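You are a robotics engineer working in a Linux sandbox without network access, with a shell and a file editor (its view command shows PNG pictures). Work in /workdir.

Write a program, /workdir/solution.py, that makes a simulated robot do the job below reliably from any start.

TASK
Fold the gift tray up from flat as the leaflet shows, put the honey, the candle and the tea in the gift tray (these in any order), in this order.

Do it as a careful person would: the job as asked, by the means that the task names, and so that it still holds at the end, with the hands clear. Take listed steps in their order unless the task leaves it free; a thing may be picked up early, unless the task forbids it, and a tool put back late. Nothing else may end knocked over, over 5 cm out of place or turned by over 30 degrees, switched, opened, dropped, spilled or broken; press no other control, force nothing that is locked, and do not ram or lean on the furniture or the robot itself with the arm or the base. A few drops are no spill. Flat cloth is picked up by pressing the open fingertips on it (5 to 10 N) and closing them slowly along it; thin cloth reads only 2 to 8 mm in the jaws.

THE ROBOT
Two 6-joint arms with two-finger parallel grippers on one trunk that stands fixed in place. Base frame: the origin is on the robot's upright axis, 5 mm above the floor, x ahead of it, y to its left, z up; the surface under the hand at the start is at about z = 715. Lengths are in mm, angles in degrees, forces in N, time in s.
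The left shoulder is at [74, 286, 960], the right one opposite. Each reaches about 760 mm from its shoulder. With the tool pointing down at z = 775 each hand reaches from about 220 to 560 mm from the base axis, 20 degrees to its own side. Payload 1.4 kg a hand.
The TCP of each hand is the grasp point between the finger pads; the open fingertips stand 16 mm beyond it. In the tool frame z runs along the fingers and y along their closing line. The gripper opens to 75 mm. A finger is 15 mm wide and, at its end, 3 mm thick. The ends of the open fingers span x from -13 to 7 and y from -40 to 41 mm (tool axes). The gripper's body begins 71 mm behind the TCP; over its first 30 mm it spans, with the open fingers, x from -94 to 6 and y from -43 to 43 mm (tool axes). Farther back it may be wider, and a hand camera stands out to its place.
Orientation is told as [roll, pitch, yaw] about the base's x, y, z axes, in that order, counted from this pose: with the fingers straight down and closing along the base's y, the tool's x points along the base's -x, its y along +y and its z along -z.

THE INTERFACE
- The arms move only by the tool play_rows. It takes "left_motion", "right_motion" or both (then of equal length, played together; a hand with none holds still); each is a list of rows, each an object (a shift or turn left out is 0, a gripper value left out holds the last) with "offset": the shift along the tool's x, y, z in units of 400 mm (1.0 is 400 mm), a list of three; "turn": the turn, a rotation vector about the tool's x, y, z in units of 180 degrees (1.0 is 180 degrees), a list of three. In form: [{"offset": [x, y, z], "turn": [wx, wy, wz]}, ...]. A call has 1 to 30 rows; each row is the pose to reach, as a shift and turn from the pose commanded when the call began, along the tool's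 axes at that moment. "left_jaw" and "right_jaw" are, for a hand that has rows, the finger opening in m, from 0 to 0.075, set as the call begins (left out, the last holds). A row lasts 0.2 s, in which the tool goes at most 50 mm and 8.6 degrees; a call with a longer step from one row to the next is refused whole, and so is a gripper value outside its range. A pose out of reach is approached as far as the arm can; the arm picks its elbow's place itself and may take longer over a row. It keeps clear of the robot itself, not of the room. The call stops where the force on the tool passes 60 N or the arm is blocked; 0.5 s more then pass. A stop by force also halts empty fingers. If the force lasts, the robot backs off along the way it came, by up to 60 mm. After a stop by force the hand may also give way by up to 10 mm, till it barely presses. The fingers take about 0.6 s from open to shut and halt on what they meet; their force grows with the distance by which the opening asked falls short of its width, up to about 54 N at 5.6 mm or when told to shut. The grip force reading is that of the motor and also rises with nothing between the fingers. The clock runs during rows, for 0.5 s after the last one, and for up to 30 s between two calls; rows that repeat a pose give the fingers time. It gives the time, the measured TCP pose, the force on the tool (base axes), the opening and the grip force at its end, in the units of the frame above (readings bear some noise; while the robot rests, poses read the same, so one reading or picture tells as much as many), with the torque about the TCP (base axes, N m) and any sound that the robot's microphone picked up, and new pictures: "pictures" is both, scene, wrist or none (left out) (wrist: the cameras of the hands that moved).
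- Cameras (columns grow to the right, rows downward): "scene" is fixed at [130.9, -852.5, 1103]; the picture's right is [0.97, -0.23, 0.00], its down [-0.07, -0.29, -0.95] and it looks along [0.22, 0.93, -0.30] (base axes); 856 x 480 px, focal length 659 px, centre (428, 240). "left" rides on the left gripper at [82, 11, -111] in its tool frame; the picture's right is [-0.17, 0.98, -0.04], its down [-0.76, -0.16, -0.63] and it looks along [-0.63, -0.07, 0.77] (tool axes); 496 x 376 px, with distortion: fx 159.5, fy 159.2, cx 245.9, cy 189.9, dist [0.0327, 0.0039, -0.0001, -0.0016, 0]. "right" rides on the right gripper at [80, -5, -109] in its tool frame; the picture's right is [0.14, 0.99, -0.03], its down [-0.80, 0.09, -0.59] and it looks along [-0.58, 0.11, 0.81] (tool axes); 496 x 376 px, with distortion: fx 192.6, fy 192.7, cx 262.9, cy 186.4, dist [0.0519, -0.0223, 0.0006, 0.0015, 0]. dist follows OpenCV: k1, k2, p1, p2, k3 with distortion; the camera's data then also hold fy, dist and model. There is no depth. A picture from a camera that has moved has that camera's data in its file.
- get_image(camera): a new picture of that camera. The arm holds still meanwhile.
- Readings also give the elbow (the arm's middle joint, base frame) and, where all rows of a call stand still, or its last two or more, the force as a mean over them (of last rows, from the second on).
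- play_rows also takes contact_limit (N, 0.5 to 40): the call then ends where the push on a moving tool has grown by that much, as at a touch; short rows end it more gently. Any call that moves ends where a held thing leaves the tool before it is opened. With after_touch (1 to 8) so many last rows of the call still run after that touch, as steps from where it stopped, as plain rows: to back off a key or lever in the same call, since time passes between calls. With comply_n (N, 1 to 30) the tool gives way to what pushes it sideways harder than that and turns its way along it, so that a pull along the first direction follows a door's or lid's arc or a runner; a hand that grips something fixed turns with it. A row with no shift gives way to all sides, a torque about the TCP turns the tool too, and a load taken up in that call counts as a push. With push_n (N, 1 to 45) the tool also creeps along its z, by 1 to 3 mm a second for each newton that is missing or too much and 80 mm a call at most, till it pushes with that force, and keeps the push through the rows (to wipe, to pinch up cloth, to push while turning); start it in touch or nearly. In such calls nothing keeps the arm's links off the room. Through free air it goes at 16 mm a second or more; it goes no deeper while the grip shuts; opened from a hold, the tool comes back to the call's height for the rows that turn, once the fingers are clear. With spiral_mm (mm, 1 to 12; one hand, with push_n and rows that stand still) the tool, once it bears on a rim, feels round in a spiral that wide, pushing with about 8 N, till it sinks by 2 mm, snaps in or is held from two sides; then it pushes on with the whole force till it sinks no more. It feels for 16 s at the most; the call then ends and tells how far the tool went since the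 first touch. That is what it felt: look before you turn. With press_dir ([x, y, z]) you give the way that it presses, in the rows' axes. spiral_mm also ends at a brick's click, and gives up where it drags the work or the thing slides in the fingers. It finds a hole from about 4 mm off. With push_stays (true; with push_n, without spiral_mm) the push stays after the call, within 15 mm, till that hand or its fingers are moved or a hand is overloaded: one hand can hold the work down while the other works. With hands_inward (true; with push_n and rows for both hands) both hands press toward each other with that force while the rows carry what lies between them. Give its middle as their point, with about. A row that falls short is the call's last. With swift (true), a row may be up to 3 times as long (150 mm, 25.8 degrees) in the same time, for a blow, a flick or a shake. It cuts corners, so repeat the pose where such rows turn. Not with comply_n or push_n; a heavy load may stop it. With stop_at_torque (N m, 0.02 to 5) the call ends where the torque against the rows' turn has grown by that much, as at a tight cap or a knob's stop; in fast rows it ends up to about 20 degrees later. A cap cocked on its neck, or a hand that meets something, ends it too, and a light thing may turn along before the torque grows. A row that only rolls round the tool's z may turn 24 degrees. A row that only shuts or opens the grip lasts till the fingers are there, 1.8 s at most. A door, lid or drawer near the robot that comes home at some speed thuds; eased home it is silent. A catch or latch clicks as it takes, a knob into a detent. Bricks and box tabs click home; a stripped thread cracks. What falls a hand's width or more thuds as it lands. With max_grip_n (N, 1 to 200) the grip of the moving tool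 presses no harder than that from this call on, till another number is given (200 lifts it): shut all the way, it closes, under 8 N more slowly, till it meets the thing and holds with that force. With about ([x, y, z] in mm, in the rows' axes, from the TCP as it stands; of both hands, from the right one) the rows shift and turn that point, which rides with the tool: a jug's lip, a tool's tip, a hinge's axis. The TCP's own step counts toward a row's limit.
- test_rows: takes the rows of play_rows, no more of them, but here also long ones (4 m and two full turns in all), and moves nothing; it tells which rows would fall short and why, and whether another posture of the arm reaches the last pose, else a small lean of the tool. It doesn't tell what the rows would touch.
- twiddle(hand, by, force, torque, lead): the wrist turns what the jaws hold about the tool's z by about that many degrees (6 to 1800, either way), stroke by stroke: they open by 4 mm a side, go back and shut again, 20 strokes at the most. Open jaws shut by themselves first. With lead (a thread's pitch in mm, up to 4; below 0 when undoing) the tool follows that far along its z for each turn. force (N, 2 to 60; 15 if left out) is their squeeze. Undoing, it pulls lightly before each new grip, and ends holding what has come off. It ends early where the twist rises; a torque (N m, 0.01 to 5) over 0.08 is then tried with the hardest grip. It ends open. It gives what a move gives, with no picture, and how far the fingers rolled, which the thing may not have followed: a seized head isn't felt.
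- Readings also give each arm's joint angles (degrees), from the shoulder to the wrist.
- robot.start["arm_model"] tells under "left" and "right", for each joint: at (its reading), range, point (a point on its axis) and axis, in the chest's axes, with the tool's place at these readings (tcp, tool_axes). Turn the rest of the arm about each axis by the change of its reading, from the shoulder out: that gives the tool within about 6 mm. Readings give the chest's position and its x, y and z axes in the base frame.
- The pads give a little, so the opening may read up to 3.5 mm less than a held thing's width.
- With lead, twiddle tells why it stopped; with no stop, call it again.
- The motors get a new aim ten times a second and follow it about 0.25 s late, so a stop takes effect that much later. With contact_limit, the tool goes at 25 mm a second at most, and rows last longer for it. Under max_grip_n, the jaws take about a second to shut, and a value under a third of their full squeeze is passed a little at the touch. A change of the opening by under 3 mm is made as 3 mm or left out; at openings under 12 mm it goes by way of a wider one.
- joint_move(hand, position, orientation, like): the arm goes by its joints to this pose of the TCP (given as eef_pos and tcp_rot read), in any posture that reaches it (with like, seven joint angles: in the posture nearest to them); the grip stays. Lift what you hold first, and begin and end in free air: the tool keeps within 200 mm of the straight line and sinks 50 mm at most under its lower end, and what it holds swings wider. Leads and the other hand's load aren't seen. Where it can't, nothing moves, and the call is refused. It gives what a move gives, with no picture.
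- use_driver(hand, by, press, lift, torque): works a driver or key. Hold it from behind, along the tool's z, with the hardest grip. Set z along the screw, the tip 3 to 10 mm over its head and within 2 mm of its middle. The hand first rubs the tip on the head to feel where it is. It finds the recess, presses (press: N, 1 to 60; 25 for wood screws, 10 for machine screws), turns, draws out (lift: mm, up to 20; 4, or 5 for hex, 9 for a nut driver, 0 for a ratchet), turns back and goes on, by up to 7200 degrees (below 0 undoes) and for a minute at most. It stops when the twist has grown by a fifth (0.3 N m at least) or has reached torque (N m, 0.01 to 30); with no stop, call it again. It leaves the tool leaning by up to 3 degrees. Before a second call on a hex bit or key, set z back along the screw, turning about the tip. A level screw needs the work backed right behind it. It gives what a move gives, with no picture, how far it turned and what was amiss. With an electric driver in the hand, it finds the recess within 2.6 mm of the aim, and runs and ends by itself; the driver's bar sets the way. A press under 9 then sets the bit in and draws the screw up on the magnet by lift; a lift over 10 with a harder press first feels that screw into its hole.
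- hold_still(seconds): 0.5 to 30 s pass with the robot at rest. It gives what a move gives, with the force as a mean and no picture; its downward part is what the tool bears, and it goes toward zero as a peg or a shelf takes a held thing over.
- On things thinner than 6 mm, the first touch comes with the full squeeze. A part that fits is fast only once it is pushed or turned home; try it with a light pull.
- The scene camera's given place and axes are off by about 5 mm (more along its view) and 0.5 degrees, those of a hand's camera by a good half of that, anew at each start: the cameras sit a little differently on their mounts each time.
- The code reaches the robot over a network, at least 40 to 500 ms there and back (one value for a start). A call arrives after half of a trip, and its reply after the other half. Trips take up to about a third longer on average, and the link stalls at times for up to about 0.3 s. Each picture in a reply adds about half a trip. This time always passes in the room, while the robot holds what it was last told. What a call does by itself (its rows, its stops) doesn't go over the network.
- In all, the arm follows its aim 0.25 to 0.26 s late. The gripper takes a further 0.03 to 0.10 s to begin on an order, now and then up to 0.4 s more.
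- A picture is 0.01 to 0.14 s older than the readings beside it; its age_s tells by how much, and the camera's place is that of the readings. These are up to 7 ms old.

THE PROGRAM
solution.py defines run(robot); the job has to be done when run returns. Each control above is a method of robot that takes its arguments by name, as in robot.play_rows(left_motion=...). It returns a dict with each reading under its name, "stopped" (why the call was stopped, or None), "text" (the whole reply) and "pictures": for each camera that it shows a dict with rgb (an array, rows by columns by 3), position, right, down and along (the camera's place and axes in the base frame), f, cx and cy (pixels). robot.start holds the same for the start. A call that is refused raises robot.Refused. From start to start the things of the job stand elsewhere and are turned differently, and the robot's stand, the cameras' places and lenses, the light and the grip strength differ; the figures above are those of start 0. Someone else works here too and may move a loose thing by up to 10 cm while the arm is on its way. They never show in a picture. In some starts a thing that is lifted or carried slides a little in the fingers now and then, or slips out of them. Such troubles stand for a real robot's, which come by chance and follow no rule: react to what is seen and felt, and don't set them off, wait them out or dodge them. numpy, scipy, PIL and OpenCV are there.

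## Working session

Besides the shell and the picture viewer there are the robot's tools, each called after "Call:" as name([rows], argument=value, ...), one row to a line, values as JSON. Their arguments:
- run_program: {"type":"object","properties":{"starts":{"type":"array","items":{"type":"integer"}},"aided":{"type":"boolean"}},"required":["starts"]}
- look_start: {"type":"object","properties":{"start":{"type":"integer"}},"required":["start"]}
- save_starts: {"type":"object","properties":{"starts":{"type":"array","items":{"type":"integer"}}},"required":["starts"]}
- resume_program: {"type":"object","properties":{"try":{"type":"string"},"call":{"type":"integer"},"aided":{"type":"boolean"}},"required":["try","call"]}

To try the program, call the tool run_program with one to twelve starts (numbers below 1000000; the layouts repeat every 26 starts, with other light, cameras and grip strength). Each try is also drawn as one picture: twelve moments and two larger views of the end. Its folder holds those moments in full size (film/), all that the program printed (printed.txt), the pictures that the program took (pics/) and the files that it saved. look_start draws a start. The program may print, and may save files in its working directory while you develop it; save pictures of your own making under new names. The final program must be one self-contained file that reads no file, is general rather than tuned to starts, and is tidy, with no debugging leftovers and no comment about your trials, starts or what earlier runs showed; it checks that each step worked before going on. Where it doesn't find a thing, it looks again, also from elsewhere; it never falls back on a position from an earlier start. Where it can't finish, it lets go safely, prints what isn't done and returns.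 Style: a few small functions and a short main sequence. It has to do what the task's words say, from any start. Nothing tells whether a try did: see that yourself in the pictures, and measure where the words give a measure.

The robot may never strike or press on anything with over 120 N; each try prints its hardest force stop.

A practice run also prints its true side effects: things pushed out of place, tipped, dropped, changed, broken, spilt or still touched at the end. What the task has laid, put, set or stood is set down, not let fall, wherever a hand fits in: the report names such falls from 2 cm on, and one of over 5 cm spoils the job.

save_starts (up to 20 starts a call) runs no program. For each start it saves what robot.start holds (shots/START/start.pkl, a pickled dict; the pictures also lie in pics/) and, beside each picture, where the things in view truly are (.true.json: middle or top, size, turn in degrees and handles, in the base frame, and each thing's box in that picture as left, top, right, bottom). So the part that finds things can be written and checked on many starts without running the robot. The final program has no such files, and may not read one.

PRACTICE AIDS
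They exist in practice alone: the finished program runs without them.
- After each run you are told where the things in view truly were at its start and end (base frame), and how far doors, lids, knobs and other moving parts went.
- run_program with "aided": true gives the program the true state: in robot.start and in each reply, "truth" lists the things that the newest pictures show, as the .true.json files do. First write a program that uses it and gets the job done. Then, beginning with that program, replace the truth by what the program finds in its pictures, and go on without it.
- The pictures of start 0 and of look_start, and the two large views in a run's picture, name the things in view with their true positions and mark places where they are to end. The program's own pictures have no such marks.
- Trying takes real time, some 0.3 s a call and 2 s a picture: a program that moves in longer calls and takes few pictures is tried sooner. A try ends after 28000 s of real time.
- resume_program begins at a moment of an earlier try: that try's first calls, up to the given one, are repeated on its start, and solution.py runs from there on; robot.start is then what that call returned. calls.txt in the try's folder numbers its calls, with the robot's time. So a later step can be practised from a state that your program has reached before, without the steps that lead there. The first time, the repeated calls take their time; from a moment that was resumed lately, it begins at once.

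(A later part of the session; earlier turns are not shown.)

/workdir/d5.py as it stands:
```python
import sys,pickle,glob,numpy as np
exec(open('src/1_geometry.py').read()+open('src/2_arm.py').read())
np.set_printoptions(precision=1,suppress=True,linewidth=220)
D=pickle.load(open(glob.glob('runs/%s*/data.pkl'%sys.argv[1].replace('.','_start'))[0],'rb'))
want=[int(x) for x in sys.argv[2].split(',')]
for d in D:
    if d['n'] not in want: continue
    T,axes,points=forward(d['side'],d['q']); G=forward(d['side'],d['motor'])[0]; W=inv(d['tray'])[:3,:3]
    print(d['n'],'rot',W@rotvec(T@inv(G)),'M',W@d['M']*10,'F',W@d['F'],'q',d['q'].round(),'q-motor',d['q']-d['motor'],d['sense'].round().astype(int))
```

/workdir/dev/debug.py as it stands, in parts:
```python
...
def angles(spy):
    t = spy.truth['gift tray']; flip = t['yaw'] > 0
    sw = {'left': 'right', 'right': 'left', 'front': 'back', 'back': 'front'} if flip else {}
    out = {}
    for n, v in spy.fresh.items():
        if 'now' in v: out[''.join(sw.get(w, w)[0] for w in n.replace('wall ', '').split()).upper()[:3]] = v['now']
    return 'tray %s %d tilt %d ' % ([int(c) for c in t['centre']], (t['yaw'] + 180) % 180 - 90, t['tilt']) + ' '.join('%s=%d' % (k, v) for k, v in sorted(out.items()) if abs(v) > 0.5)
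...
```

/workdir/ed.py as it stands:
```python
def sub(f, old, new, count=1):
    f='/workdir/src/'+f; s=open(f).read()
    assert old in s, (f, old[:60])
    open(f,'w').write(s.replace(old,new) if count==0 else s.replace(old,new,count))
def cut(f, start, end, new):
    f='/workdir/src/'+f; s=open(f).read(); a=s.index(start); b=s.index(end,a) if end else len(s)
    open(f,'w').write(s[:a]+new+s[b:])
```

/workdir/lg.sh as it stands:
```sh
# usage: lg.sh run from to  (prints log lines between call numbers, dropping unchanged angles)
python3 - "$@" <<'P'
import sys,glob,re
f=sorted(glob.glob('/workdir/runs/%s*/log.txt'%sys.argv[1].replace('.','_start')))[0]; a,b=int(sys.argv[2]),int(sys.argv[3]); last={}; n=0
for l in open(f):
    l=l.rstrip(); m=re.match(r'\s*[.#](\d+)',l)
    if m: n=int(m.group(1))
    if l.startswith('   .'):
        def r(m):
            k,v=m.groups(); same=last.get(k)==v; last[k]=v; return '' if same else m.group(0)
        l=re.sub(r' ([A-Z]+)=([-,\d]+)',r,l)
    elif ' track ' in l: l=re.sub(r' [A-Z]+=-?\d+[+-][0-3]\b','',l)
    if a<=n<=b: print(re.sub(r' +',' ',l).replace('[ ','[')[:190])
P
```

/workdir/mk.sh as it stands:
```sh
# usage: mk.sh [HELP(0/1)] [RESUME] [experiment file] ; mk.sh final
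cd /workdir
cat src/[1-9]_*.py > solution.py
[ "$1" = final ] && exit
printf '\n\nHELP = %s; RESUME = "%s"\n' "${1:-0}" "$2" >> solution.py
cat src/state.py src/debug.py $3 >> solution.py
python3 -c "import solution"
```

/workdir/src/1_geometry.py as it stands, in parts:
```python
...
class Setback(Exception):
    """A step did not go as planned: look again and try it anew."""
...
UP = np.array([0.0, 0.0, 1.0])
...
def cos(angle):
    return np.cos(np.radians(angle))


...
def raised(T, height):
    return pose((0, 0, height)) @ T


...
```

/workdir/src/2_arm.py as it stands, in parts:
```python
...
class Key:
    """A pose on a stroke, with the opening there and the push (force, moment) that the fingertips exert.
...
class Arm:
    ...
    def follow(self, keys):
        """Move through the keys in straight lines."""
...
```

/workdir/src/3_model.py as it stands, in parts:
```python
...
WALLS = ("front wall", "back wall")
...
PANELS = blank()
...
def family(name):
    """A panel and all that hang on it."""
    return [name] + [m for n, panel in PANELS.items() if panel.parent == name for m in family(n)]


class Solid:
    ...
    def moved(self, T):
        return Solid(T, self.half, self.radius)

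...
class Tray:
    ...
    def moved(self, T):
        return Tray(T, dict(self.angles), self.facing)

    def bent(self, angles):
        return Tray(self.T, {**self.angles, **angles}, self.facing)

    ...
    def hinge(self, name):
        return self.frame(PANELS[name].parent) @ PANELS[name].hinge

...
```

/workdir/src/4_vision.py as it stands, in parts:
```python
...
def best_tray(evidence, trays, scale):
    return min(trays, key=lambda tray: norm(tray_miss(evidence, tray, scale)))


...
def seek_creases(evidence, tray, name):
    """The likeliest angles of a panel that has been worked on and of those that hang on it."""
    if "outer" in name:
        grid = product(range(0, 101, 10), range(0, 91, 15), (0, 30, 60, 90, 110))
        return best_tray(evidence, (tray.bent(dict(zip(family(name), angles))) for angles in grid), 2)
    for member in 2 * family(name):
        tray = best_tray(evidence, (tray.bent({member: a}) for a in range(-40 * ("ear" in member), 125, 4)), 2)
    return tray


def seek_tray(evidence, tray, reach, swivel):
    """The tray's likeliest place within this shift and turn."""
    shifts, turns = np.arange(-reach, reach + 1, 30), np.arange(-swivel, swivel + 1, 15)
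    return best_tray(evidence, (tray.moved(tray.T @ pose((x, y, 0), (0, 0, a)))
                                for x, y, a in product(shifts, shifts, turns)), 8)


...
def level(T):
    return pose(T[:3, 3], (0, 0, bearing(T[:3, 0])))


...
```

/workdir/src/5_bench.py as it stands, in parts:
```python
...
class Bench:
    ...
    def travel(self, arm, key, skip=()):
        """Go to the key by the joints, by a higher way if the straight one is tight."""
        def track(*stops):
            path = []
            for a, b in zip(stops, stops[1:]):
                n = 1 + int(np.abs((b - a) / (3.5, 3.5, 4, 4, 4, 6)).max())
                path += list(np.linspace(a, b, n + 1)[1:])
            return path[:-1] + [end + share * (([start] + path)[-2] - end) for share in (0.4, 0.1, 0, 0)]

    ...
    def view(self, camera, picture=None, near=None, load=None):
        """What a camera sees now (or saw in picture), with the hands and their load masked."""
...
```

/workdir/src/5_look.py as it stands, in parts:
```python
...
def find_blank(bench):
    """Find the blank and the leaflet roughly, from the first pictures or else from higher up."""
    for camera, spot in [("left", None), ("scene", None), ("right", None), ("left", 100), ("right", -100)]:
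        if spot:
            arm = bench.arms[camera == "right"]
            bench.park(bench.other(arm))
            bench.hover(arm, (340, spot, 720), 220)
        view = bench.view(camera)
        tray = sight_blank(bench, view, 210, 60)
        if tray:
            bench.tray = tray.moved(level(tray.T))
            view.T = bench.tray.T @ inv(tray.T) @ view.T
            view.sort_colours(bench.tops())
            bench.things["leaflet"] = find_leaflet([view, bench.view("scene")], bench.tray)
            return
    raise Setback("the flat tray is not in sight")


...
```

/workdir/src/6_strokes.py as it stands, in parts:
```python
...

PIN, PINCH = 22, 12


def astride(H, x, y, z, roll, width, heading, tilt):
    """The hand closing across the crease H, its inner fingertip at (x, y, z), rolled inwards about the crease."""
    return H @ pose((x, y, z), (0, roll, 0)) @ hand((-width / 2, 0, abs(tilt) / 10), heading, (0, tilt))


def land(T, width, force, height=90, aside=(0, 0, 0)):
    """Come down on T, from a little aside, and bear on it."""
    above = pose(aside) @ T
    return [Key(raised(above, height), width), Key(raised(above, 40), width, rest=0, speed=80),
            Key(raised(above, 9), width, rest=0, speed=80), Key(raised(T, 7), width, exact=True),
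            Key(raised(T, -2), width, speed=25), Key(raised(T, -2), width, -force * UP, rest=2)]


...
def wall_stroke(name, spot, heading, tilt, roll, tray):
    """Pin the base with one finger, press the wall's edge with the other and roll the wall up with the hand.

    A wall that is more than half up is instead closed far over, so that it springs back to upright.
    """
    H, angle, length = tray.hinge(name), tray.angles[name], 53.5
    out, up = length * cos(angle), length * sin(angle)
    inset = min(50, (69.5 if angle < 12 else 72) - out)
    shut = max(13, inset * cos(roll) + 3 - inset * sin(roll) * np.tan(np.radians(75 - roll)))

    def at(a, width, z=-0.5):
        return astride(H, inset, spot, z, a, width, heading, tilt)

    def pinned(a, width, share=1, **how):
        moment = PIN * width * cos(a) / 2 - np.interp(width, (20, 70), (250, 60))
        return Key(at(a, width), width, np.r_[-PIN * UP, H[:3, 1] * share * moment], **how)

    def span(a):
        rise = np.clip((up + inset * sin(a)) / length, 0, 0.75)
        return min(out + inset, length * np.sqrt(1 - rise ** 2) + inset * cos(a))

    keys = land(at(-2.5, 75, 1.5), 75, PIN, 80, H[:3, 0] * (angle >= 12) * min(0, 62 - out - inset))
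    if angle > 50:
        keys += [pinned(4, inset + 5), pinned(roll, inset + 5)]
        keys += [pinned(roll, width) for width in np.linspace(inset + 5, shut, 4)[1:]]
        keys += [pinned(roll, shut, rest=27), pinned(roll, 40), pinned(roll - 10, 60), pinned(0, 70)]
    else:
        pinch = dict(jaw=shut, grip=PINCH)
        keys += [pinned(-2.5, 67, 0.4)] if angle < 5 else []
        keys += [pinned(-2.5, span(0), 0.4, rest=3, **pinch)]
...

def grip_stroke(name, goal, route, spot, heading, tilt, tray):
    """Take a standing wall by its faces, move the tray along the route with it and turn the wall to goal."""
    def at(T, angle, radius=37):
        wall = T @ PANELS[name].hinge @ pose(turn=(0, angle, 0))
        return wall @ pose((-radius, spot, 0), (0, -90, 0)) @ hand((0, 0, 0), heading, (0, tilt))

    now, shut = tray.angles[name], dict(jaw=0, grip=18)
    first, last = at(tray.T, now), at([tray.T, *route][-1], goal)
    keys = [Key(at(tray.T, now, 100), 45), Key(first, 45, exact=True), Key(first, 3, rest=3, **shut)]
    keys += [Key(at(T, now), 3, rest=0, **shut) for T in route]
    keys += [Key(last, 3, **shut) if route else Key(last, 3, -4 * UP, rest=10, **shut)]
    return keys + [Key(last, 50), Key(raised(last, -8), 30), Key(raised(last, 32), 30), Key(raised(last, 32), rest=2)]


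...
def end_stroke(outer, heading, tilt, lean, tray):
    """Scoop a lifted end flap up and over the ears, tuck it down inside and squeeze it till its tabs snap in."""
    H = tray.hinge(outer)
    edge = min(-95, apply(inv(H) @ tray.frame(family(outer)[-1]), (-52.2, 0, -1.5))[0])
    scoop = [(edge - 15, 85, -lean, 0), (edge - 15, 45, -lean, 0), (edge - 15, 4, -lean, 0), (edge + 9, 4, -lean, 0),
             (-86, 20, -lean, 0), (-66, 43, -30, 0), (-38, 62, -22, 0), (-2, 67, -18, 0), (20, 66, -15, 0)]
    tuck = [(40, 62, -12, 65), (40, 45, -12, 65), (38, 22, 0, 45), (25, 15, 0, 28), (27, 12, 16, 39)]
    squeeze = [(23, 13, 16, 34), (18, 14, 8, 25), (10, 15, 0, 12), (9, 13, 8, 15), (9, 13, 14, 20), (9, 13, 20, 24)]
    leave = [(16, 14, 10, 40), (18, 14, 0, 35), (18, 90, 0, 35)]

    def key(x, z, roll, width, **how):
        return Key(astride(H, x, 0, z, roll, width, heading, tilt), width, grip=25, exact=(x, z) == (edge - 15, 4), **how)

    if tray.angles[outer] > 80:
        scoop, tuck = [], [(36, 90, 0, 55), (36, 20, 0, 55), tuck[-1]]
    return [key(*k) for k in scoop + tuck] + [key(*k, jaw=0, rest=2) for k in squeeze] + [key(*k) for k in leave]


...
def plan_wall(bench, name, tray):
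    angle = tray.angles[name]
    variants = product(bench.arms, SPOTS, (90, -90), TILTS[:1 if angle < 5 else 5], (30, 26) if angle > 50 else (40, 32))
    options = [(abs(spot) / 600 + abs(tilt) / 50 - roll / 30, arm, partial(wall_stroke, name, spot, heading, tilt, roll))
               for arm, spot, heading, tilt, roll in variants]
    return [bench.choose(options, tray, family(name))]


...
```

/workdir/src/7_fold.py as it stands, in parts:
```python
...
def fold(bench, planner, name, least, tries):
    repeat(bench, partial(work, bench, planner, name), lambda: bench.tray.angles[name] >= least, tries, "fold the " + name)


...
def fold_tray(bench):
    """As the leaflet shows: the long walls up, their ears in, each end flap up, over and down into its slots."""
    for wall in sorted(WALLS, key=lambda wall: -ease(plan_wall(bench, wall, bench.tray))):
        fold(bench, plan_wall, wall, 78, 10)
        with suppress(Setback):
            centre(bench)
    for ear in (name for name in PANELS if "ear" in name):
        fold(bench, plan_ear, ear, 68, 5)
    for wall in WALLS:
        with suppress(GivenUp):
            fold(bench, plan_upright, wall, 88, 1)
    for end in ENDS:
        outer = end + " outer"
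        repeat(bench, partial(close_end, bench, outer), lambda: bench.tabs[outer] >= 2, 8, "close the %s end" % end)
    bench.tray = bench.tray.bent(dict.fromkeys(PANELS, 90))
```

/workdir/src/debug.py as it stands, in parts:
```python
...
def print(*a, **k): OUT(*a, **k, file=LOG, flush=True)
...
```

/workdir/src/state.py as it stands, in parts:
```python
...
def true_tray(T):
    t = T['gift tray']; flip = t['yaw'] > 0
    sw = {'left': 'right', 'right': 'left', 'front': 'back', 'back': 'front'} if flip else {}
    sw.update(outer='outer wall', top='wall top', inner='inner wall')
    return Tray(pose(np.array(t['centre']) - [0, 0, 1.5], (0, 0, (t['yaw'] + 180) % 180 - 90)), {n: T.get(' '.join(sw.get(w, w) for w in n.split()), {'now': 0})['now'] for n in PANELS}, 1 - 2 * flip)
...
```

```bash
cd /workdir && python3 - <<'E'
from ed import *
cut('6_strokes.py', "    def pinned(a, width, share=1, **how):", "    def span(a):", '''    def pinned(a, width, share=1, **how):
        """share moves the load from the outer finger (-1) to the inner one (1)."""
        moment = force * width * cos(a) / 2 - np.interp(width, (20, 70), (250, 60))
        return Key(at(a, width), width, np.r_[-force * UP, H[:3, 1] * share * moment], **how)

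''')
cut('6_strokes.py', "    keys = land(at(-2.5, 75, 1.5), 75, PIN, 80,", "def grip_stroke", '''    keys = land(at(-3.2, 75, 1.5), 75, force, 80, H[:3, 0] * (angle >= 12) * min(0, 62 - out - inset))
    if angle > 50:
        keys += [pinned(4, inset + 5), pinned(roll, inset + 5)]
        keys += [pinned(roll, width) for width in np.linspace(inset + 5, shut, 4)[1:]]
        keys += [pinned(roll, shut, rest=27), pinned(roll, 40), pinned(roll - 10, 60), pinned(0, 70)]
    else:
        pinch = dict(jaw=shut, grip=12)
        keys += [pinned(-3.2, 67, -0.2), pinned(-3.2, 67, 0.3)] if angle < 5 else []
        keys += [pinned(-3.2, span(0), 0.3, rest=3, **pinch)]
        keys += [pinned(a, span(a), rest=8 * (a == roll), **pinch) for a in range(0, roll + 1, 8)]
        keys += [Key(at(a, 75), 75, -10 * UP, rest=a == 0, speed=80) for a in (roll, roll / 2, 0)]
    return keys + [Key(keys[-1].T, keys[-1].width), Key(raised(keys[-1].T, 80), keys[-1].width, speed=100)]


''')
sub('6_strokes.py', "PIN, PINCH = 22, 12\n\n\n", "")
sub('6_strokes.py', "    inset = min(50, (69.5 if angle < 12 else 72) - out)\n", "    inset, force = min(50, (69.5 if angle < 12 else 72) - out), 30 if angle > 50 else 24\n")
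cut('6_strokes.py', "    scoop = [(edge - 15, 85,", "    tuck = ", '''    scoop = [(x, z, -lean, 0) for x, z in ((edge - 15, 85), (edge - 15, 45), (edge - 15, 4), (edge + 9, 4), (-82, 26))]
    scoop += [(-60, 10, -lean, 0, 2.5), (-52, 26, -lean, 0, 2.5), (-38, 44, -28, 0, 2), (-20, 54, -22, 0, 1),
              (-4, 58, -18, 0), (0, 66, -18, 0), (20, 66, -15, 0)]
''')
cut('6_strokes.py', "    def key(x, z, roll, width, **how):", "    if tray.angles[outer] > 80:", '''    def key(x, z, roll, width, force=0, **how):
        push = H[:3, :3] @ (-x, 0, -z) * force / np.hypot(x, z)  # towards the crease
        return Key(astride(H, x, 0, z, roll, width, heading, tilt), width, push, grip=25, exact=(x, z) == (edge - 15, 4), **how)

''')
cut('4_vision.py', "    for member in 2 * family(name):", "def seek_tray", '''    if "ear" in name:
        return best_tray(evidence, (tray.bent({name: a}) for a in range(-42, 125, 4)), 2)
    tray = best_tray(evidence, (tray.bent({**dict.fromkeys(family(name), 0), name: a}) for a in range(0, 105, 4)), 2)
    for ear in family(name)[1:] * (tray.angles[name] > 75):  # closing a wall far over bends its ears back
        tray = best_tray(evidence, (tray.bent({ear: a}) for a in range(-40, 1, 4)), 2)
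    return tray


''')
sub('5_look.py', "            bench.tray = tray.moved(level(tray.T))\n            return\n    raise Setback(\"the tray does not", "            bench.tray = tray.moved(level(tray.T)).bent({n: max(0, tray.angles[n]) for n in PANELS if \"ear\" not in n})\n            return\n    raise Setback(\"the tray does not")
sub('7_fold.py', '''    for wall in WALLS:
        with suppress(GivenUp):
            fold(bench, plan_upright, wall, 88, 1)
''', '')
sub('7_fold.py', "fold(bench, plan_wall, wall, 78, 10)", "fold(bench, plan_wall, wall, 77, 10)")
E
cat d1.py; sh mk.sh 1 046_start1/s125
```

```text
exec(open('env2.py').read())
ims=[]
for arg in sys.argv[1:]:
    run,ns=arg.split(':'); R=records(run)
    for n in eval(ns+','):
        b,a,p=revive(R[n]); L=R[n]['load'] and build(Solid,R[n]['load']); v=b.view(R[n]['camera'],load=L)
        try:
            if 'worked' in R[n]: track(b,a,R[n]['worked'],L)
        except Setback as e: print(e)
        print(n,tray_report(b.tray,R[n]['truth']) if R[n]['truth'] else {short(k):round(x) for k,x in b.tray.angles.items()},'%.3f'%tray_misfit(b.tray_evidence(v),b.tray))
        ims.append(drawn(b,v,p))
        if os.environ.get('C'): ims.append(colours(v))
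montage(ims,min(3,len(ims)) if len(ims)!=4 else 2,'m1.png',1.2 if len(ims)>4 else 1.5)
```

Call:
resume_program(try="046_start1", call=125, aided=true)

```text
start 1: the program ran to its end; ended at 649 s after 177 calls; force stops 0; side effects: none; picture: runs/047_start1/film.png
truly, at the start (base frame, mm): gift tray middle [331.0, 6.0, 728.0], turned -126.0 degrees; honey middle [536.0, 274.0, 757.0], turned 123.0 degrees; gift tray inside top [334.0, 3.0, 729.0], turned -126.0 degrees; candle middle [203.0, -351.0, 762.0], turned 82.0 degrees; tea middle [441.0, -353.0, 762.0], turned 138.0 degrees; gift tray right back ear middle [328.0, -153.0, 728.0], turned to 0.0 degrees (shut 90.0, open 0.0); gift tray front wall middle [256.0, 61.0, 728.0], turned to 0.0 degrees (shut 90.0, open 0.0); gift tray right front ear middle [180.0, -44.0, 728.0], turned to 0.0 degrees (shut 90.0, open 0.0); gift tray right outer wall middle [254.0, -99.0, 728.0], turned to 0.0 degrees (shut 90.0, open 0.0); gift tray left front ear middle [333.0, 164.0, 728.0], turned to 0.0 degrees (shut 90.0, open 0.0); gift tray left outer wall middle [408.0, 110.0, 728.0], turned to 0.0 degrees (shut 90.0, open 0.0); gift tray back wall middle [406.0, -50.0, 728.0], turned to 0.0 degrees (shut 90.0, open 0.0); gift tray right wall top middle [236.0, -123.0, 728.0], turned to 0.0 degrees (shut 90.0, open 0.0); gift tray right inner wall middle [219.0, -147.0, 728.0], turned to 0.0 degrees (shut 90.0, open 0.0); gift tray left wall top middle [425.0, 134.0, 728.0], turned to 0.0 degrees (shut 90.0, open 0.0); gift tray left back ear middle [481.0, 56.0, 728.0], turned to 0.0 degrees (shut 90.0, open 0.0)
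truly, at the end (base frame, mm): gift tray middle [313.0, -10.0, 728.0], turned -92.0 degrees; honey middle [536.0, 274.0, 757.0], turned 123.0 degrees; gift tray inside top [317.0, -11.0, 729.0], turned -92.0 degrees; candle middle [203.0, -351.0, 762.0], turned 82.0 degrees; tea middle [441.0, -353.0, 762.0], turned 138.0 degrees; gift tray left inner wall middle [320.0, 179.0, 728.0], turned to -0.0 degrees (shut 90.0, open 0.0); gift tray right inner wall middle [305.0, -199.0, 728.0], turned to 0.0 degrees (shut 90.0, open 0.0); gift tray left wall top middle [319.0, 149.0, 728.0], turned to -0.0 degrees (shut 90.0, open 0.0); gift tray right wall top middle [307.0, -170.0, 728.0], turned to 0.0 degrees (shut 90.0, open 0.0); gift tray left front ear middle [246.0, 122.0, 752.0], turned to 0.2 degrees (shut 90.0, open 0.0); gift tray right front ear middle [236.0, -137.0, 752.0], turned to 0.2 degrees (shut 90.0, open 0.0); gift tray left outer wall middle [318.0, 120.0, 728.0], turned to 0.2 degrees (shut 90.0, open 0.0); gift tray right outer wall middle [308.0, -140.0, 728.0], turned to 0.2 degrees (shut 90.0, open 0.0); gift tray left back ear middle [410.0, 115.0, 728.0], turned to 0.3 degrees (shut 90.0, open 0.0); gift tray right back ear middle [399.0, -143.0, 728.0], turned to 0.1 degrees (shut 90.0, open 0.0); gift tray front wall middle [241.0, -8.0, 754.0], turned to 78.5 degrees (shut 90.0, open 0.0)
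truly, parts that move: gift tray right back ear turns from 90 (shut) to 0 (open) degrees: 0 at the start, 0 to 0.1 on the way, 0.1 at the end; gift tray front wall turns from 90 (shut) to 0 (open) degrees: 0 at the start, 0 to 139.1 on the way, 78.5 at the end; gift tray right front ear turns from 90 (shut) to 0 (open) degrees: 0 at the start, -9.3 to 0.2 on the way, 0.2 at the end; gift tray right outer wall turns from 90 (shut) to 0 (open) degrees: 0 at the start, 0 to 0.3 on the way, 0.2 at the end; gift tray left front ear turns from 90 (shut) to 0 (open) degrees: 0 at the start, -9.3 to 0.2 on the way, 0.2 at the end; gift tray left outer wall turns from 90 (shut) to 0 (open) degrees: 0 at the start, 0 to 0.4 on the way, 0.2 at the end; gift tray back wall turns from 90 (shut) to 0 (open) degrees: 0 at the start, 0 to 1.1 on the way, 0.5 at the end; gift tray right wall top turns from 90 (shut) to 0 (open) degrees: 0 at the start, 0 to 0 on the way, 0 at the end
Not done: could not fold the back wall; the steps after it are left undone.
END calls 302 time 648.8 cpu 9
```

```bash
cd /workdir && sh lg.sh 047 0 999 | grep -v "^ \." | grep -v STEP | cut -c1-150
```

```text
#125 t274 PLAN 1.0 l wall_stroke ['back wall', -70, 90, 0, 40]
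#127 track (373,-16,-4) d[2. 3. 1.] 1.7 tilt0
#143 track (370,-14,-4) d[0.9 1.2 1.8] 1.5 tilt0
#143 t311 PLAN 1.0 l wall_stroke ['back wall', -70, 90, 0, 40]
#145 track (370,-14,-4) d[2.2 2.2 2.2] 2.1 tilt0
#161 track (361,-10,-4) d[1. 1.2 1.8] 2.1 tilt0
#161 t349 PLAN 1.0 l wall_stroke ['back wall', -35, 90, 0, 40]
#163 track (361,-10,-4) d[1. 1. 2.3] 2.3 tilt0
#179 track (361,-13,-4) d[3.4 3.7 2.5] 2.4 tilt0
#179 t386 PLAN 1.0 l wall_stroke ['back wall', -35, 90, 0, 40]
#181 track (361,-13,-4) d[1.7 2.9 2.3] 2.2 tilt0
#197 track (356,-13,-4) d[3. 3.5 2.9] 2.4 tilt0
#197 t424 PLAN 1.0 l wall_stroke ['back wall', -35, 90, 0, 40]
#199 track (356,-13,-4) d[2.7 1.7 2.4] 2.4 tilt0
#215 track (347,-13,-3) d[2.5 3.8 2.8] 2.0 tilt0
#215 t462 PLAN 1.0 l wall_stroke ['back wall', -35, 90, 0, 40]
#217 track (347,-13,-3) d[2.7 2.4 2.3] 2.1 tilt0
#232 track (341,-13,-3) d[3. 3.1 2.3] 2.2 tilt0
#232 t498 PLAN 1.0 l wall_stroke ['back wall', -35, 90, 0, 40]
#234 track (341,-13,-3) d[3. 2. 2.3] 2.4 tilt0
#249 track (336,-12,-2) d[2.7 2. 2.7] 1.7 tilt0
#249 t533 PLAN 0.9 l wall_stroke ['back wall', 0, 90, 0, 40]
#251 track (336,-12,-2) d[1.8 -1. 2.6] 1.6 tilt0
#267 track (331,-13,-2) d[3.8 2.7 2.4] 2.2 tilt0
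#267 t571 PLAN 1.0 l wall_stroke ['back wall', 0, 90, 0, 40]
#269 track (331,-13,-2) d[0.5 0.2 2.5] 2.0 tilt0
#283 track (324,-12,-2) d[3.5 1.8 2.5] 2.1 tilt0
#283 t606 PLAN 1.0 l wall_stroke ['back wall', 0, 90, 0, 40]
#285 track (324,-12,-2) d[0.6 -0.2 2.4] 1.8 tilt0
#301 track (313,-10,-2) d[3.1 1.4 2.4] 1.9 tilt0
Not done: could not fold the back wall; the steps after it are left undone.
END calls 302 time 648.8 cpu 9
```

```bash
cd /workdir && sh lg.sh 047 133 139 | cut -c1-120; sh lg.sh 047 169 175 | cut -c1-120; sh lg.sh 047 291 297 | cut -c1-120; python3 d5.py 047 134,135,136,137,171,172,173,174 | sed 's/  */ /g' | cut -c1-70; grep -E "^ +\.[0-9]+ l" runs/047*/log.txt | grep -oE "w 6[0-9.]+ g [0-9.]+" | tr '\n' ';'
```

```text
 .133 l [89 70 -1] err [1 0 0] F [-3 0 3] w 74.8 g 0.0 (373,-16,-4)
 .134 l [91 67 3] err [3 -4 5] F [4 -3 29] w 74.5 g 0.0 (373,-16,-4)
 .135 l [88 65 5] err [5 -5 6] F [5 -2 23] w 69.2 g 14.2 (373,-15,-5)
 .136 l [90 65 6] err [6 -5 7] F [3 -1 22] w 69.2 g 14.3 (372,-15,-5)
 .137 l [92 66 5] err [7 -4 6] F [-1 2 27] w 63.8 g 14.7 (372,-15,-5)
 .138 l [61 70 9] err [-14 0 -13] F [1 0 19] w 13.7 g 0.0 (368,-11,-5)
 .139 l [96 68 3] err [8 -2 2] F [-2 1 12] w 75.0 g 0.1 (372,-15,-4)
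 .169 l [90 33 1] err [2 -2 3] F [-3 2 1] w 75.0 g 0.1 (361,-10,-4)
 .170 l [92 30 3] err [4 -5 4] F [-2 1 28] w 74.8 g 0.0 (362,-10,-4)
 .171 l [91 29 5] err [7 -6 6] F [2 1 22] w 68.3 g 9.5 (362,-10,-4)
 .172 l [90 29 5] err [7 -6 6] F [3 -1 22] w 68.3 g 9.7 (361,-10,-4)
 .173 l [92 30 4] err [7 -5 5] F [1 1 26] w 66.4 g 11.3 (361,-10,-4)
 .174 l [63 32 9] err [-13 -3 -13] F [0 -1 19] w 14.6 g 0.1 (359,-8,-5)
 .175 l [96 31 3] err [8 -4 2] F [-2 1 12] w 75.0 g 0.1 (362,-13,-4)
 .291 l [87 2 -2] err [-1 2 0] F [-4 2 4] w 75.0 g 0.2 (324,-12,-2)
 .292 l [89 -2 3] err [1 -2 4] F [-2 0 28] w 74.5 g 0.0 (324,-12,-2)
 .293 l [91 -5 5] err [8 -5 6] F [5 -1 22] w 67.2 g 3.1 (325,-12,-2)
 .294 l [91 -5 5] err [7 -5 6] F [4 -3 22] w 67.2 g 3.5 (324,-12,-2) BW=1
 .295 l [92 -3 3] err [6 -3 4] F [1 -1 25] w 63.8 g 14.5 (323,-12,-2)
 .296 l [61 -1 9] err [-14 -1 -13] F [0 -1 20] w 11.8 g 0.1 (318,-8,-3)
 .297 l [88 1 1] err [0 1 0] F [-2 3 12] w 75.0 g 0.2 (313,-10,-2)
134 rot [-0.8 -1.3 -0.2] M [1.9 6.3 0.7] F [ 4.4 -2.5 28.7] q [ 36. 69
135 rot [-1.2 -1.3 -0.5] M [ 2.6 6.3 -0.2] F [ 4.9 -2.3 22.6] q [ 37. 
136 rot [-1.3 -1.6 -0.4] M [1.6 7.6 0.1] F [ 3.2 -1.2 21.5] q [ 37. 67
137 rot [-0.6 -1.2 -0.2] M [-0.5 2. 0.1] F [-1.2 1.7 26.8] q [ 36. 69.
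171 rot [-1.1 -1.5 0. ] M [2. 6.2 0.2] F [ 2.1 0.8 22.5] q [ 40. 70. 4
172 rot [-1.2 -1.6 0. ] M [1.9 8.7 0.4] F [ 3.1 -1.3 22.2] q [ 40. 70.
173 rot [-0.2 -1.4 0.1] M [-0.4 1.4 0.6] F [ 0.6 0.8 26.2] q [ 40. 71.
174 rot [-1.2 3.4 -1.2] M [-0.1 0.5 -0.1] F [ 0.2 -0.9 19.2] q [ 52. 4
w 69.2 g 14.2;w 69.2 g 14.3;w 63.8 g 14.7;w 68.3 g 6.8;w 68.3 g 7.0;w 62.2 g 7.7;w 68.3 g 9.5;w 68.3 g 9.7;w 66.4 g 11.3;w 68.0 g 7.8;w 68.0 g 7.4;w 65.8 g 8.2;w 67.5 g 5.6;w 67.5 g 5.0;w 63.3 g 20.7;w 67.5 g 5.9;w 67.5 g 6.0;w 63.6 g 12.1;w 66.9 g 2.3;w 66.9 g 1.9;w 64.4 g 7.9;w 68.6 g 12.2;w 68.6 g 11.6;w 66.4 g 10.7;w 69.4 g 10.8;w 69.2 g 10.1;w 67.5 g 13.9;w 67.2 g 3.1;w 67.2 g 3.5;w 63.8 g 14.5;
```

```bash
cd /workdir && cat > exp.py <<'E'
def experiment(b):
    name = 'back wall'
    _, arm, stroke = plan_wall(b, name, b.tray)[0]
    b.travel(arm, stroke(b.tray)[0]); track(b, arm)
    keys = stroke(b.tray)
    for part in (keys[:6], keys[6:8], keys[8:9]):
        arm.follow(part); b.view('left')
    for k in keys[9:12]:
        k.rest = 1; arm.follow([k]); b.view('left')
E
sh mk.sh 1 046_start1/s125 exp.py
```

```text
(no output)
```

Call:
resume_program(try="046_start1", call=125, aided=true)

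```text
start 1: the program ran to its end; ended at 303 s after 21 calls; force stops 0; side effects: gift is still touched; picture: runs/048_start1/film.png
truly, at the start (base frame, mm): gift tray middle [331.0, 6.0, 728.0], turned -126.0 degrees; honey middle [536.0, 274.0, 757.0], turned 123.0 degrees; gift tray inside top [334.0, 3.0, 729.0], turned -126.0 degrees; candle middle [203.0, -351.0, 762.0], turned 82.0 degrees; tea middle [441.0, -353.0, 762.0], turned 138.0 degrees; gift tray right back ear middle [328.0, -153.0, 728.0], turned to 0.0 degrees (shut 90.0, open 0.0); gift tray front wall middle [256.0, 61.0, 728.0], turned to 0.0 degrees (shut 90.0, open 0.0); gift tray right front ear middle [180.0, -44.0, 728.0], turned to 0.0 degrees (shut 90.0, open 0.0); gift tray right outer wall middle [254.0, -99.0, 728.0], turned to 0.0 degrees (shut 90.0, open 0.0); gift tray left front ear middle [333.0, 164.0, 728.0], turned to 0.0 degrees (shut 90.0, open 0.0); gift tray left outer wall middle [408.0, 110.0, 728.0], turned to 0.0 degrees (shut 90.0, open 0.0); gift tray back wall middle [406.0, -50.0, 728.0], turned to 0.0 degrees (shut 90.0, open 0.0); gift tray right wall top middle [236.0, -123.0, 728.0], turned to 0.0 degrees (shut 90.0, open 0.0); gift tray right inner wall middle [219.0, -147.0, 728.0], turned to 0.0 degrees (shut 90.0, open 0.0); gift tray left wall top middle [425.0, 134.0, 728.0], turned to 0.0 degrees (shut 90.0, open 0.0); gift tray left back ear middle [481.0, 56.0, 728.0], turned to 0.0 degrees (shut 90.0, open 0.0)
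truly, at the end (base frame, mm): gift tray middle [373.0, -13.0, 728.0], turned -94.0 degrees; honey middle [536.0, 274.0, 757.0], turned 123.0 degrees; gift tray inside top [377.0, -13.0, 729.0], turned -94.0 degrees; candle middle [203.0, -351.0, 762.0], turned 82.0 degrees; tea middle [441.0, -353.0, 762.0], turned 138.0 degrees; gift tray left back ear middle [475.0, 109.0, 728.0], turned to 0.3 degrees (shut 90.0, open 0.0); gift tray back wall middle [466.0, -20.0, 728.0], turned to 1.2 degrees (shut 90.0, open 0.0); gift tray left outer wall middle [383.0, 117.0, 728.0], turned to 0.1 degrees (shut 90.0, open 0.0); gift tray left wall top middle [385.0, 147.0, 728.0], turned to -0.0 degrees (shut 90.0, open 0.0); gift tray left inner wall middle [388.0, 176.0, 728.0], turned to -0.0 degrees (shut 90.0, open 0.0); gift tray left front ear middle [312.0, 122.0, 752.0], turned to 0.2 degrees (shut 90.0, open 0.0); gift tray front wall middle [302.0, -7.0, 754.0], turned to 78.5 degrees (shut 90.0, open 0.0); gift tray right back ear middle [455.0, -149.0, 728.0], turned to 0.1 degrees (shut 90.0, open 0.0); leaflet middle [656.0, 21.0, 846.0], turned -101.0 degrees; gift tray right outer wall middle [363.0, -142.0, 728.0], turned to 0.1 degrees (shut 90.0, open 0.0); gift tray right wall top middle [361.0, -172.0, 728.0], turned to -0.0 degrees (shut 90.0, open 0.0)
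truly, parts that move: gift tray right back ear turns from 90 (shut) to 0 (open) degrees: 0 at the start, 0 to 0.1 on the way, 0.1 at the end; gift tray front wall turns from 90 (shut) to 0 (open) degrees: 0 at the start, 0 to 78.5 on the way, 78.5 at the end; gift tray right front ear turns from 90 (shut) to 0 (open) degrees: 0 at the start, 0 to 0.2 on the way, 0.2 at the end; gift tray right outer wall turns from 90 (shut) to 0 (open) degrees: 0 at the start, 0 to 0.1 on the way, 0.1 at the end; gift tray left front ear turns from 90 (shut) to 0 (open) degrees: 0 at the start, 0 to 0.2 on the way, 0.2 at the end; gift tray left outer wall turns from 90 (shut) to 0 (open) degrees: 0 at the start, 0 to 0.1 on the way, 0.1 at the end; gift tray back wall turns from 90 (shut) to 0 (open) degrees: 0 at the start, 0 to 12.7 on the way, 1.2 at the end; gift tray right wall top turns from 90 (shut) to 0 (open) degrees: 0 at the start, 0 to 0 on the way, -0 at the end
END calls 146 time 302.5 cpu 0
```

```bash
cd /workdir && sh lg.sh 048 130 160 | cut -c1-120; python3 - <<'E'
import cv2,glob,numpy as np
F=sorted(glob.glob('runs/048*/v*.png'))[1:]; print(F)
ims=[cv2.resize(cv2.imread(f)[120:260,150:350],None,fx=3.2,fy=3.2,interpolation=cv2.INTER_CUBIC) for f in F]
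cv2.imwrite('m1.png',np.vstack([np.hstack(ims[i:i+2]) for i in (0,2,4)]))
E
```

```text
 .130 l [84 71 5] err [-3 1 -3] F [-6 3 1] w 74.8 g 0.0 (373,-16,-4)
 .131 l [89 69 8] err [1 -1 1] F [-4 1 1] w 74.8 g 0.0 (373,-16,-4)
 .132 l [91 68 12] err [4 -2 4] F [-1 0 0] w 74.8 g 0.0 (373,-16,-4)
 .133 l [89 69 -1] err [1 -1 0] F [0 -1 2] w 74.8 g 0.1 (373,-16,-4)
 .134 l [91 66 4] err [3 -4 5] F [5 -4 28] w 74.5 g 0.1 (373,-16,-5)
 .136 l [88 65 5] err [4 -5 6] F [5 -3 23] w 68.9 g 12.3 (372,-15,-5)
 .137 l [89 65 6] err [5 -5 7] F [2 -1 22] w 68.6 g 11.7 (372,-15,-5)
 .139 l [92 66 5] err [7 -4 6] F [-3 2 27] w 63.3 g 7.1 (372,-15,-5)
 .141 l [89 65 7] err [4 -5 6] F [1 0 21] w 62.7 g 13.3 (370,-13,-5) BW=3
 .143 l [88 65 11] err [4 -5 5] F [2 -1 22] w 62.2 g 10.7 (370,-13,-5) BW=12
 .145 l [80 67 12] err [-4 -3 1] F [-1 -2 22] w 42.8 g 0.0 (370,-13,-4) BW=1
END calls 146 time 302.5 cpu 0
['runs/048_start1/v0135.png', 'runs/048_start1/v0138.png', 'runs/048_start1/v0140.png', 'runs/048_start1/v0142.png', 'runs/048_start1/v0144.png', 'runs/048_start1/v0146.png']
```

View /workdir/m1.png

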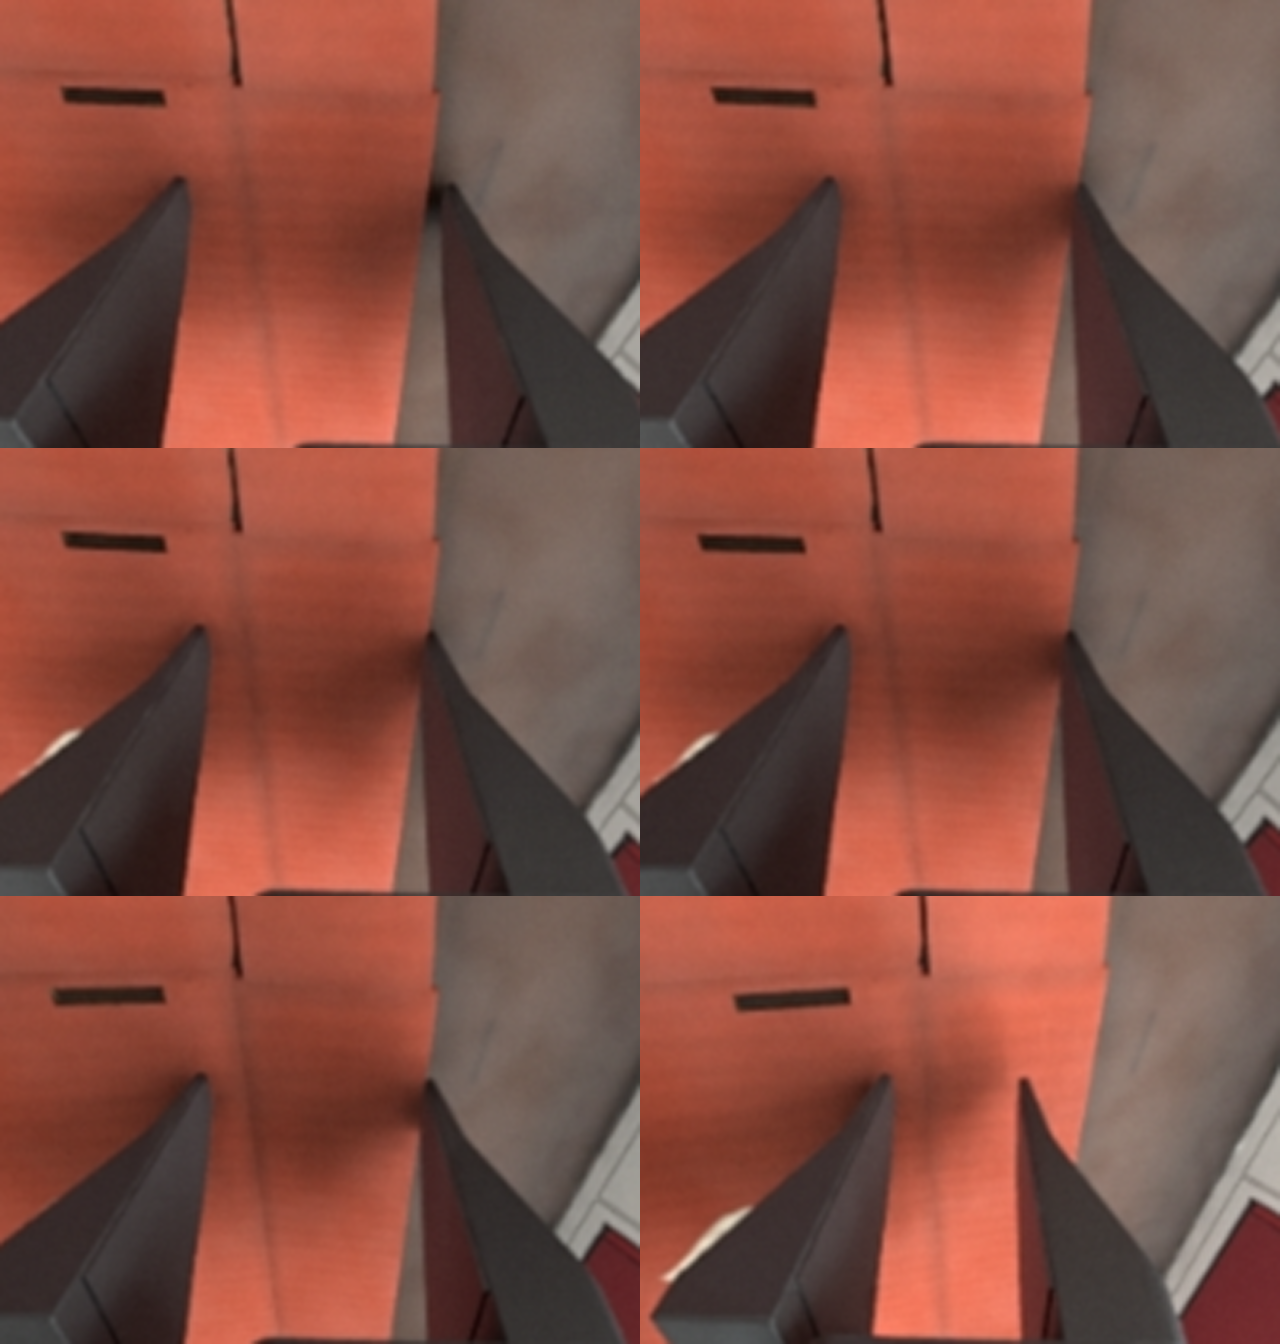

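```bash
cd /workdir && python3 - <<'E'
from ed import *
cut('6_strokes.py', "    else:\n        pinch = dict(jaw=shut, grip=12)", "    return keys + [Key(keys[-1].T, keys[-1].width), Key(raised", '''    else:
        if angle < 12:  # each step tightens the pinch until the inner finger slips
            keys += [pinned(-3, 68, -0.2), pinned(-3, 68, 0.6), pinned(-3, 64, 0.6), pinned(0, 64, rest=0)]
            keys += [pinned(a, width) for a, width in ((12, 64), (12, 60.5), (24, 60.5), (24, 57), (roll, 57))]
        else:
            keys += [pinned(-3, span(0), 0.3, jaw=shut, grip=12, rest=3)]
            keys += [pinned(a, span(a), jaw=shut, grip=12, rest=8 * (a == roll)) for a in range(0, roll + 1, 8)]
        keys += [Key(at(a, 75), 75, -10 * UP, rest=a == 0, speed=80) for a in (roll, roll / 2, 0)]
''')
sub('6_strokes.py', "land(at(-3.2, 75, 1.5)", "land(at(-3, 75, 1.5)")
E
sh mk.sh 1 046_start1/s125
```

```text
(no output)
```

Call:
resume_program(try="046_start1", call=125, aided=true)

```text
start 1: the program ran to its end; ended at 684 s after 220 calls; force stops 0; side effects: none; picture: runs/049_start1/film.png
truly, at the start (base frame, mm): gift tray middle [331.0, 6.0, 728.0], turned -126.0 degrees; honey middle [536.0, 274.0, 757.0], turned 123.0 degrees; gift tray inside top [334.0, 3.0, 729.0], turned -126.0 degrees; candle middle [203.0, -351.0, 762.0], turned 82.0 degrees; tea middle [441.0, -353.0, 762.0], turned 138.0 degrees; gift tray right back ear middle [328.0, -153.0, 728.0], turned to 0.0 degrees (shut 90.0, open 0.0); gift tray front wall middle [256.0, 61.0, 728.0], turned to 0.0 degrees (shut 90.0, open 0.0); gift tray right front ear middle [180.0, -44.0, 728.0], turned to 0.0 degrees (shut 90.0, open 0.0); gift tray right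 outer wall middle [254.0, -99.0, 728.0], turned to 0.0 degrees (shut 90.0, open 0.0); gift tray left front ear middle [333.0, 164.0, 728.0], turned to 0.0 degrees (shut 90.0, open 0.0); gift tray left outer wall middle [408.0, 110.0, 728.0], turned to 0.0 degrees (shut 90.0, open 0.0); gift tray back wall middle [406.0, -50.0, 728.0], turned to 0.0 degrees (shut 90.0, open 0.0); gift tray right wall top middle [236.0, -123.0, 728.0], turned to 0.0 degrees (shut 90.0, open 0.0); gift tray right inner wall middle [219.0, -147.0, 728.0], turned to 0.0 degrees (shut 90.0, open 0.0); gift tray left wall top middle [425.0, 134.0, 728.0], turned to 0.0 degrees (shut 90.0, open 0.0); gift tray left back ear middle [481.0, 56.0, 728.0], turned to 0.0 degrees (shut 90.0, open 0.0)
truly, at the end (base frame, mm): gift tray middle [304.0, -5.0, 728.0], turned -93.0 degrees; honey middle [536.0, 274.0, 757.0], turned 123.0 degrees; gift tray inside top [308.0, -5.0, 729.0], turned -93.0 degrees; candle middle [203.0, -351.0, 762.0], turned 82.0 degrees; tea middle [441.0, -353.0, 762.0], turned 138.0 degrees; gift tray left inner wall middle [315.0, 184.0, 728.0], turned to -0.0 degrees (shut 90.0, open 0.0); gift tray right inner wall middle [292.0, -193.0, 728.0], turned to 0.0 degrees (shut 90.0, open 0.0); gift tray left wall top middle [313.0, 155.0, 728.0], turned to -0.0 degrees (shut 90.0, open 0.0); gift tray left front ear middle [240.0, 129.0, 752.0], turned to 0.2 degrees (shut 90.0, open 0.0); gift tray right wall top middle [294.0, -164.0, 728.0], turned to 0.0 degrees (shut 90.0, open 0.0); gift tray right front ear middle [224.0, -130.0, 752.0], turned to 0.2 degrees (shut 90.0, open 0.0); gift tray left outer wall middle [311.0, 125.0, 728.0], turned to 0.2 degrees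 (shut 90.0, open 0.0); gift tray right outer wall middle [296.0, -134.0, 728.0], turned to 0.2 degrees (shut 90.0, open 0.0); gift tray left back ear middle [403.0, 119.0, 728.0], turned to 0.3 degrees (shut 90.0, open 0.0); gift tray right back ear middle [387.0, -139.0, 728.0], turned to 0.1 degrees (shut 90.0, open 0.0); gift tray front wall middle [232.0, 0.0, 754.0], turned to 78.4 degrees (shut 90.0, open 0.0)
truly, parts that move: gift tray right back ear turns from 90 (shut) to 0 (open) degrees: 0 at the start, 0 to 0.1 on the way, 0.1 at the end; gift tray front wall turns from 90 (shut) to 0 (open) degrees: 0 at the start, 0 to 78.5 on the way, 78.4 at the end; gift tray right front ear turns from 90 (shut) to 0 (open) degrees: 0 at the start, 0 to 0.2 on the way, 0.2 at the end; gift tray right outer wall turns from 90 (shut) to 0 (open) degrees: 0 at the start, 0 to 0.2 on the way, 0.2 at the end; gift tray left front ear turns from 90 (shut) to 0 (open) degrees: 0 at the start, 0 to 0.2 on the way, 0.2 at the end; gift tray left outer wall turns from 90 (shut) to 0 (open) degrees: 0 at the start, 0 to 0.2 on the way, 0.2 at the end; gift tray back wall turns from 90 (shut) to 0 (open) degrees: 0 at the start, 0 to 1.1 on the way, 0.1 at the end; gift tray right wall top turns from 90 (shut) to 0 (open) degrees: 0 at the start, 0 to 0 on the way, 0 at the end
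Not done: could not fold the back wall; the steps after it are left undone.
END calls 345 time 683.9 cpu 9
```

```bash
cd /workdir && sh lg.sh 049 133 146 | cut -c1-100; sh lg.sh 049 0 999 | grep -v "^ \." | grep -v STEP | cut -c1-150
```

```text
 .133 l [89 69 -2] err [1 -1 -1] F [-4 3 3] w 74.8 g 0.1 (374,-16,-5)
 .134 l [91 66 3] err [3 -4 4] F [6 -3 28] w 74.5 g 0.1 (373,-16,-5)
 .135 l [88 64 5] err [4 -6 6] F [4 -2 23] w 69.7 g 12.8 (373,-15,-5)
 .136 l [89 64 6] err [5 -6 7] F [-2 1 20] w 69.7 g 12.2 (372,-15,-5)
 .137 l [90 63 6] err [7 -7 7] F [3 -2 21] w 65.8 g 11.5 (371,-15,-5)
 .138 l [80 66 12] err [-1 -4 5] F [2 -1 24] w 63.3 g 0.1 (364,-12,-5)
 .139 l [79 66 12] err [-1 -4 5] F [2 -1 23] w 59.9 g 0.1 (364,-12,-5)
 .140 l [76 67 17] err [-2 -3 3] F [1 -1 24] w 59.4 g 0.0 (364,-12,-5)
 .141 l [75 68 16] err [-2 -2 3] F [2 -1 23] w 55.7 g 0.1 (365,-12,-5)
 .142 l [70 67 22] err [-3 -3 2] F [0 0 24] w 55.2 g 0.1 (365,-12,-5)
 .143 l [92 69 3] err [4 -1 2] F [-2 2 12] w 75.0 g 0.0 (370,-14,-4)
 .144 l [91 72 2] err [3 2 1] F [2 -1 -1] w 75.0 g 0.0 (370,-14,-4)
 .145 l [93 70 84] err [5 0 3] F [0 0 -2] w 75.0 g 0.0 (370,-14,-4)
 .146 l [11 16 127] err [-2 0 -3] F [3 -3 -1] w 0.0 g 40.3 (370,-14,-4)
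#125 t274 PLAN 1.0 l wall_stroke ['back wall', -70, 90, 0, 40]
#127 track (373,-16,-4) d[2.1 2.9 1.2] 1.7 tilt0
#147 track (370,-14,-4) d[1. 1.2 1.5] 1.5 tilt0
#147 t315 PLAN 1.0 l wall_stroke ['back wall', -70, 90, 0, 40]
#149 track (370,-14,-4) d[1.7 3. 2.2] 2.0 tilt0
#169 track (364,-12,-4) d[-0.4 2.3 2. ] 1.9 tilt0
#169 t356 PLAN 1.0 l wall_stroke ['back wall', -35, 90, 0, 40]
#171 track (364,-12,-4) d[0.3 1.5 2.3] 2.2 tilt0
#191 track (356,-12,-4) d[2.1 3.7 2.6] 2.5 tilt0
#191 t397 PLAN 1.0 l wall_stroke ['back wall', -35, 90, 0, 40]
#193 track (356,-12,-4) d[2.1 2.6 2. ] 2.7 tilt0
#213 track (350,-13,-4) d[3.1 3.5 2.7] 2.7 tilt0
#213 t437 PLAN 1.0 l wall_stroke ['back wall', -35, 90, 0, 40]
#215 track (350,-13,-4) d[3.2 2.3 2.4] 2.8 tilt0
#235 track (346,-12,-4) d[2.5 4.1 2.7] 2.6 tilt0
#235 t478 PLAN 1.0 l wall_stroke ['back wall', -35, 90, 0, 40]
#237 track (346,-12,-4) d[2.8 2.6 2.3] 2.8 tilt0
#256 track (340,-11,-4) d[2.2 3.1 2.5] 2.7 tilt0
#256 t517 PLAN 1.0 l wall_stroke ['back wall', -35, 90, 0, 40]
#258 track (340,-11,-4) d[3. 1.4 2.6] 2.8 tilt0
#278 track (333,-10,-3) d[3.1 3.3 2.6] 1.8 tilt0
#278 t557 PLAN 1.0 l wall_stroke ['back wall', 0, 90, 0, 40]
#280 track (333,-10,-3) d[1. 0.2 2.6] 1.6 tilt0
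#300 track (322,-7,-4) d[3.2 2.4 2.4] 2.3 tilt0
#300 t598 PLAN 1.0 l wall_stroke ['back wall', 0, 90, 0, 40]
#302 track (322,-7,-4) d[-0. -0.5 2.6] 2.2 tilt0
#322 track (313,-5,-4) d[2.1 2.6 2.5] 2.5 tilt0
#322 t638 PLAN 1.0 l wall_stroke ['back wall', 0, 90, 0, 40]
#324 track (313,-5,-4) d[0. -0.6 2.4] 2.2 tilt0
#344 track (304,-5,-3) d[2.4 2.2 2.3] 1.8 tilt0
Not done: could not fold the back wall; the steps after it are left undone.
END calls 345 time 683.9 cpu 9
```

```bash
cd /workdir && cat > exp.py <<'E'
def trial(b, arm, name, force=24, speed=60, rejaw=True, heading=90, spot=-35, w2=64, share=0.6, top=8, limit=200):
    def at(a, width, z=-0.5): return astride(b.tray.hinge(name), 16, spot, z, a, width, heading, 0)
    def pinned(a, width, share=1, **how):
        return Key(at(a, width), width, np.r_[-force * UP, b.tray.hinge(name)[:3, 1] * share * (force * width * cos(a) / 2 - 60)], **how)
    b.travel(arm, Key(at(-3, 75, 50), 75)); track(b, arm); out = []
    def note(): out.append('%.0f/%.1f/%.0f/%.0f' % (true_tray(b.robot.truth).angles[name], arm.width, arm.reply[arm.name + '_gripper_force'], true_tray(b.robot.truth).T[0, 3]))
    arm.follow(land(at(-3, 75, 1.5), 75, force, 50)[1:] + [pinned(-3, 68, -0.2), pinned(-3, 68, share)]); note()
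    if w2: arm.follow([pinned(-3, w2, share) if limit == 200 else pinned(-3, w2, share, jaw=13, grip=limit, rest=3)]); note()
    k = pinned(top, w2 or 68, speed=speed)
    if not rejaw: k.jaw = None
    arm.follow([k]); note()
    arm.follow([Key(at(0, 75), 75, -8 * UP), Key(at(0, 75), 75), Key(at(0, 75, 50), 75)])
    return out
def experiment(b):
    for kw in [dict(), dict(rejaw=False), dict(speed=15), dict(force=35), dict(w2=0), dict(w2=0, rejaw=False), dict(share=1), dict(limit=12, rejaw=False), dict(limit=12, speed=15), dict(limit=7, rejaw=False), dict(limit=14, force=35)]:
        print('RES', kw, *trial(b, b.arms[0], 'back wall', **kw))
E
sh mk.sh 1 046_start1/s125 exp.py
```

```text
(no output)
```

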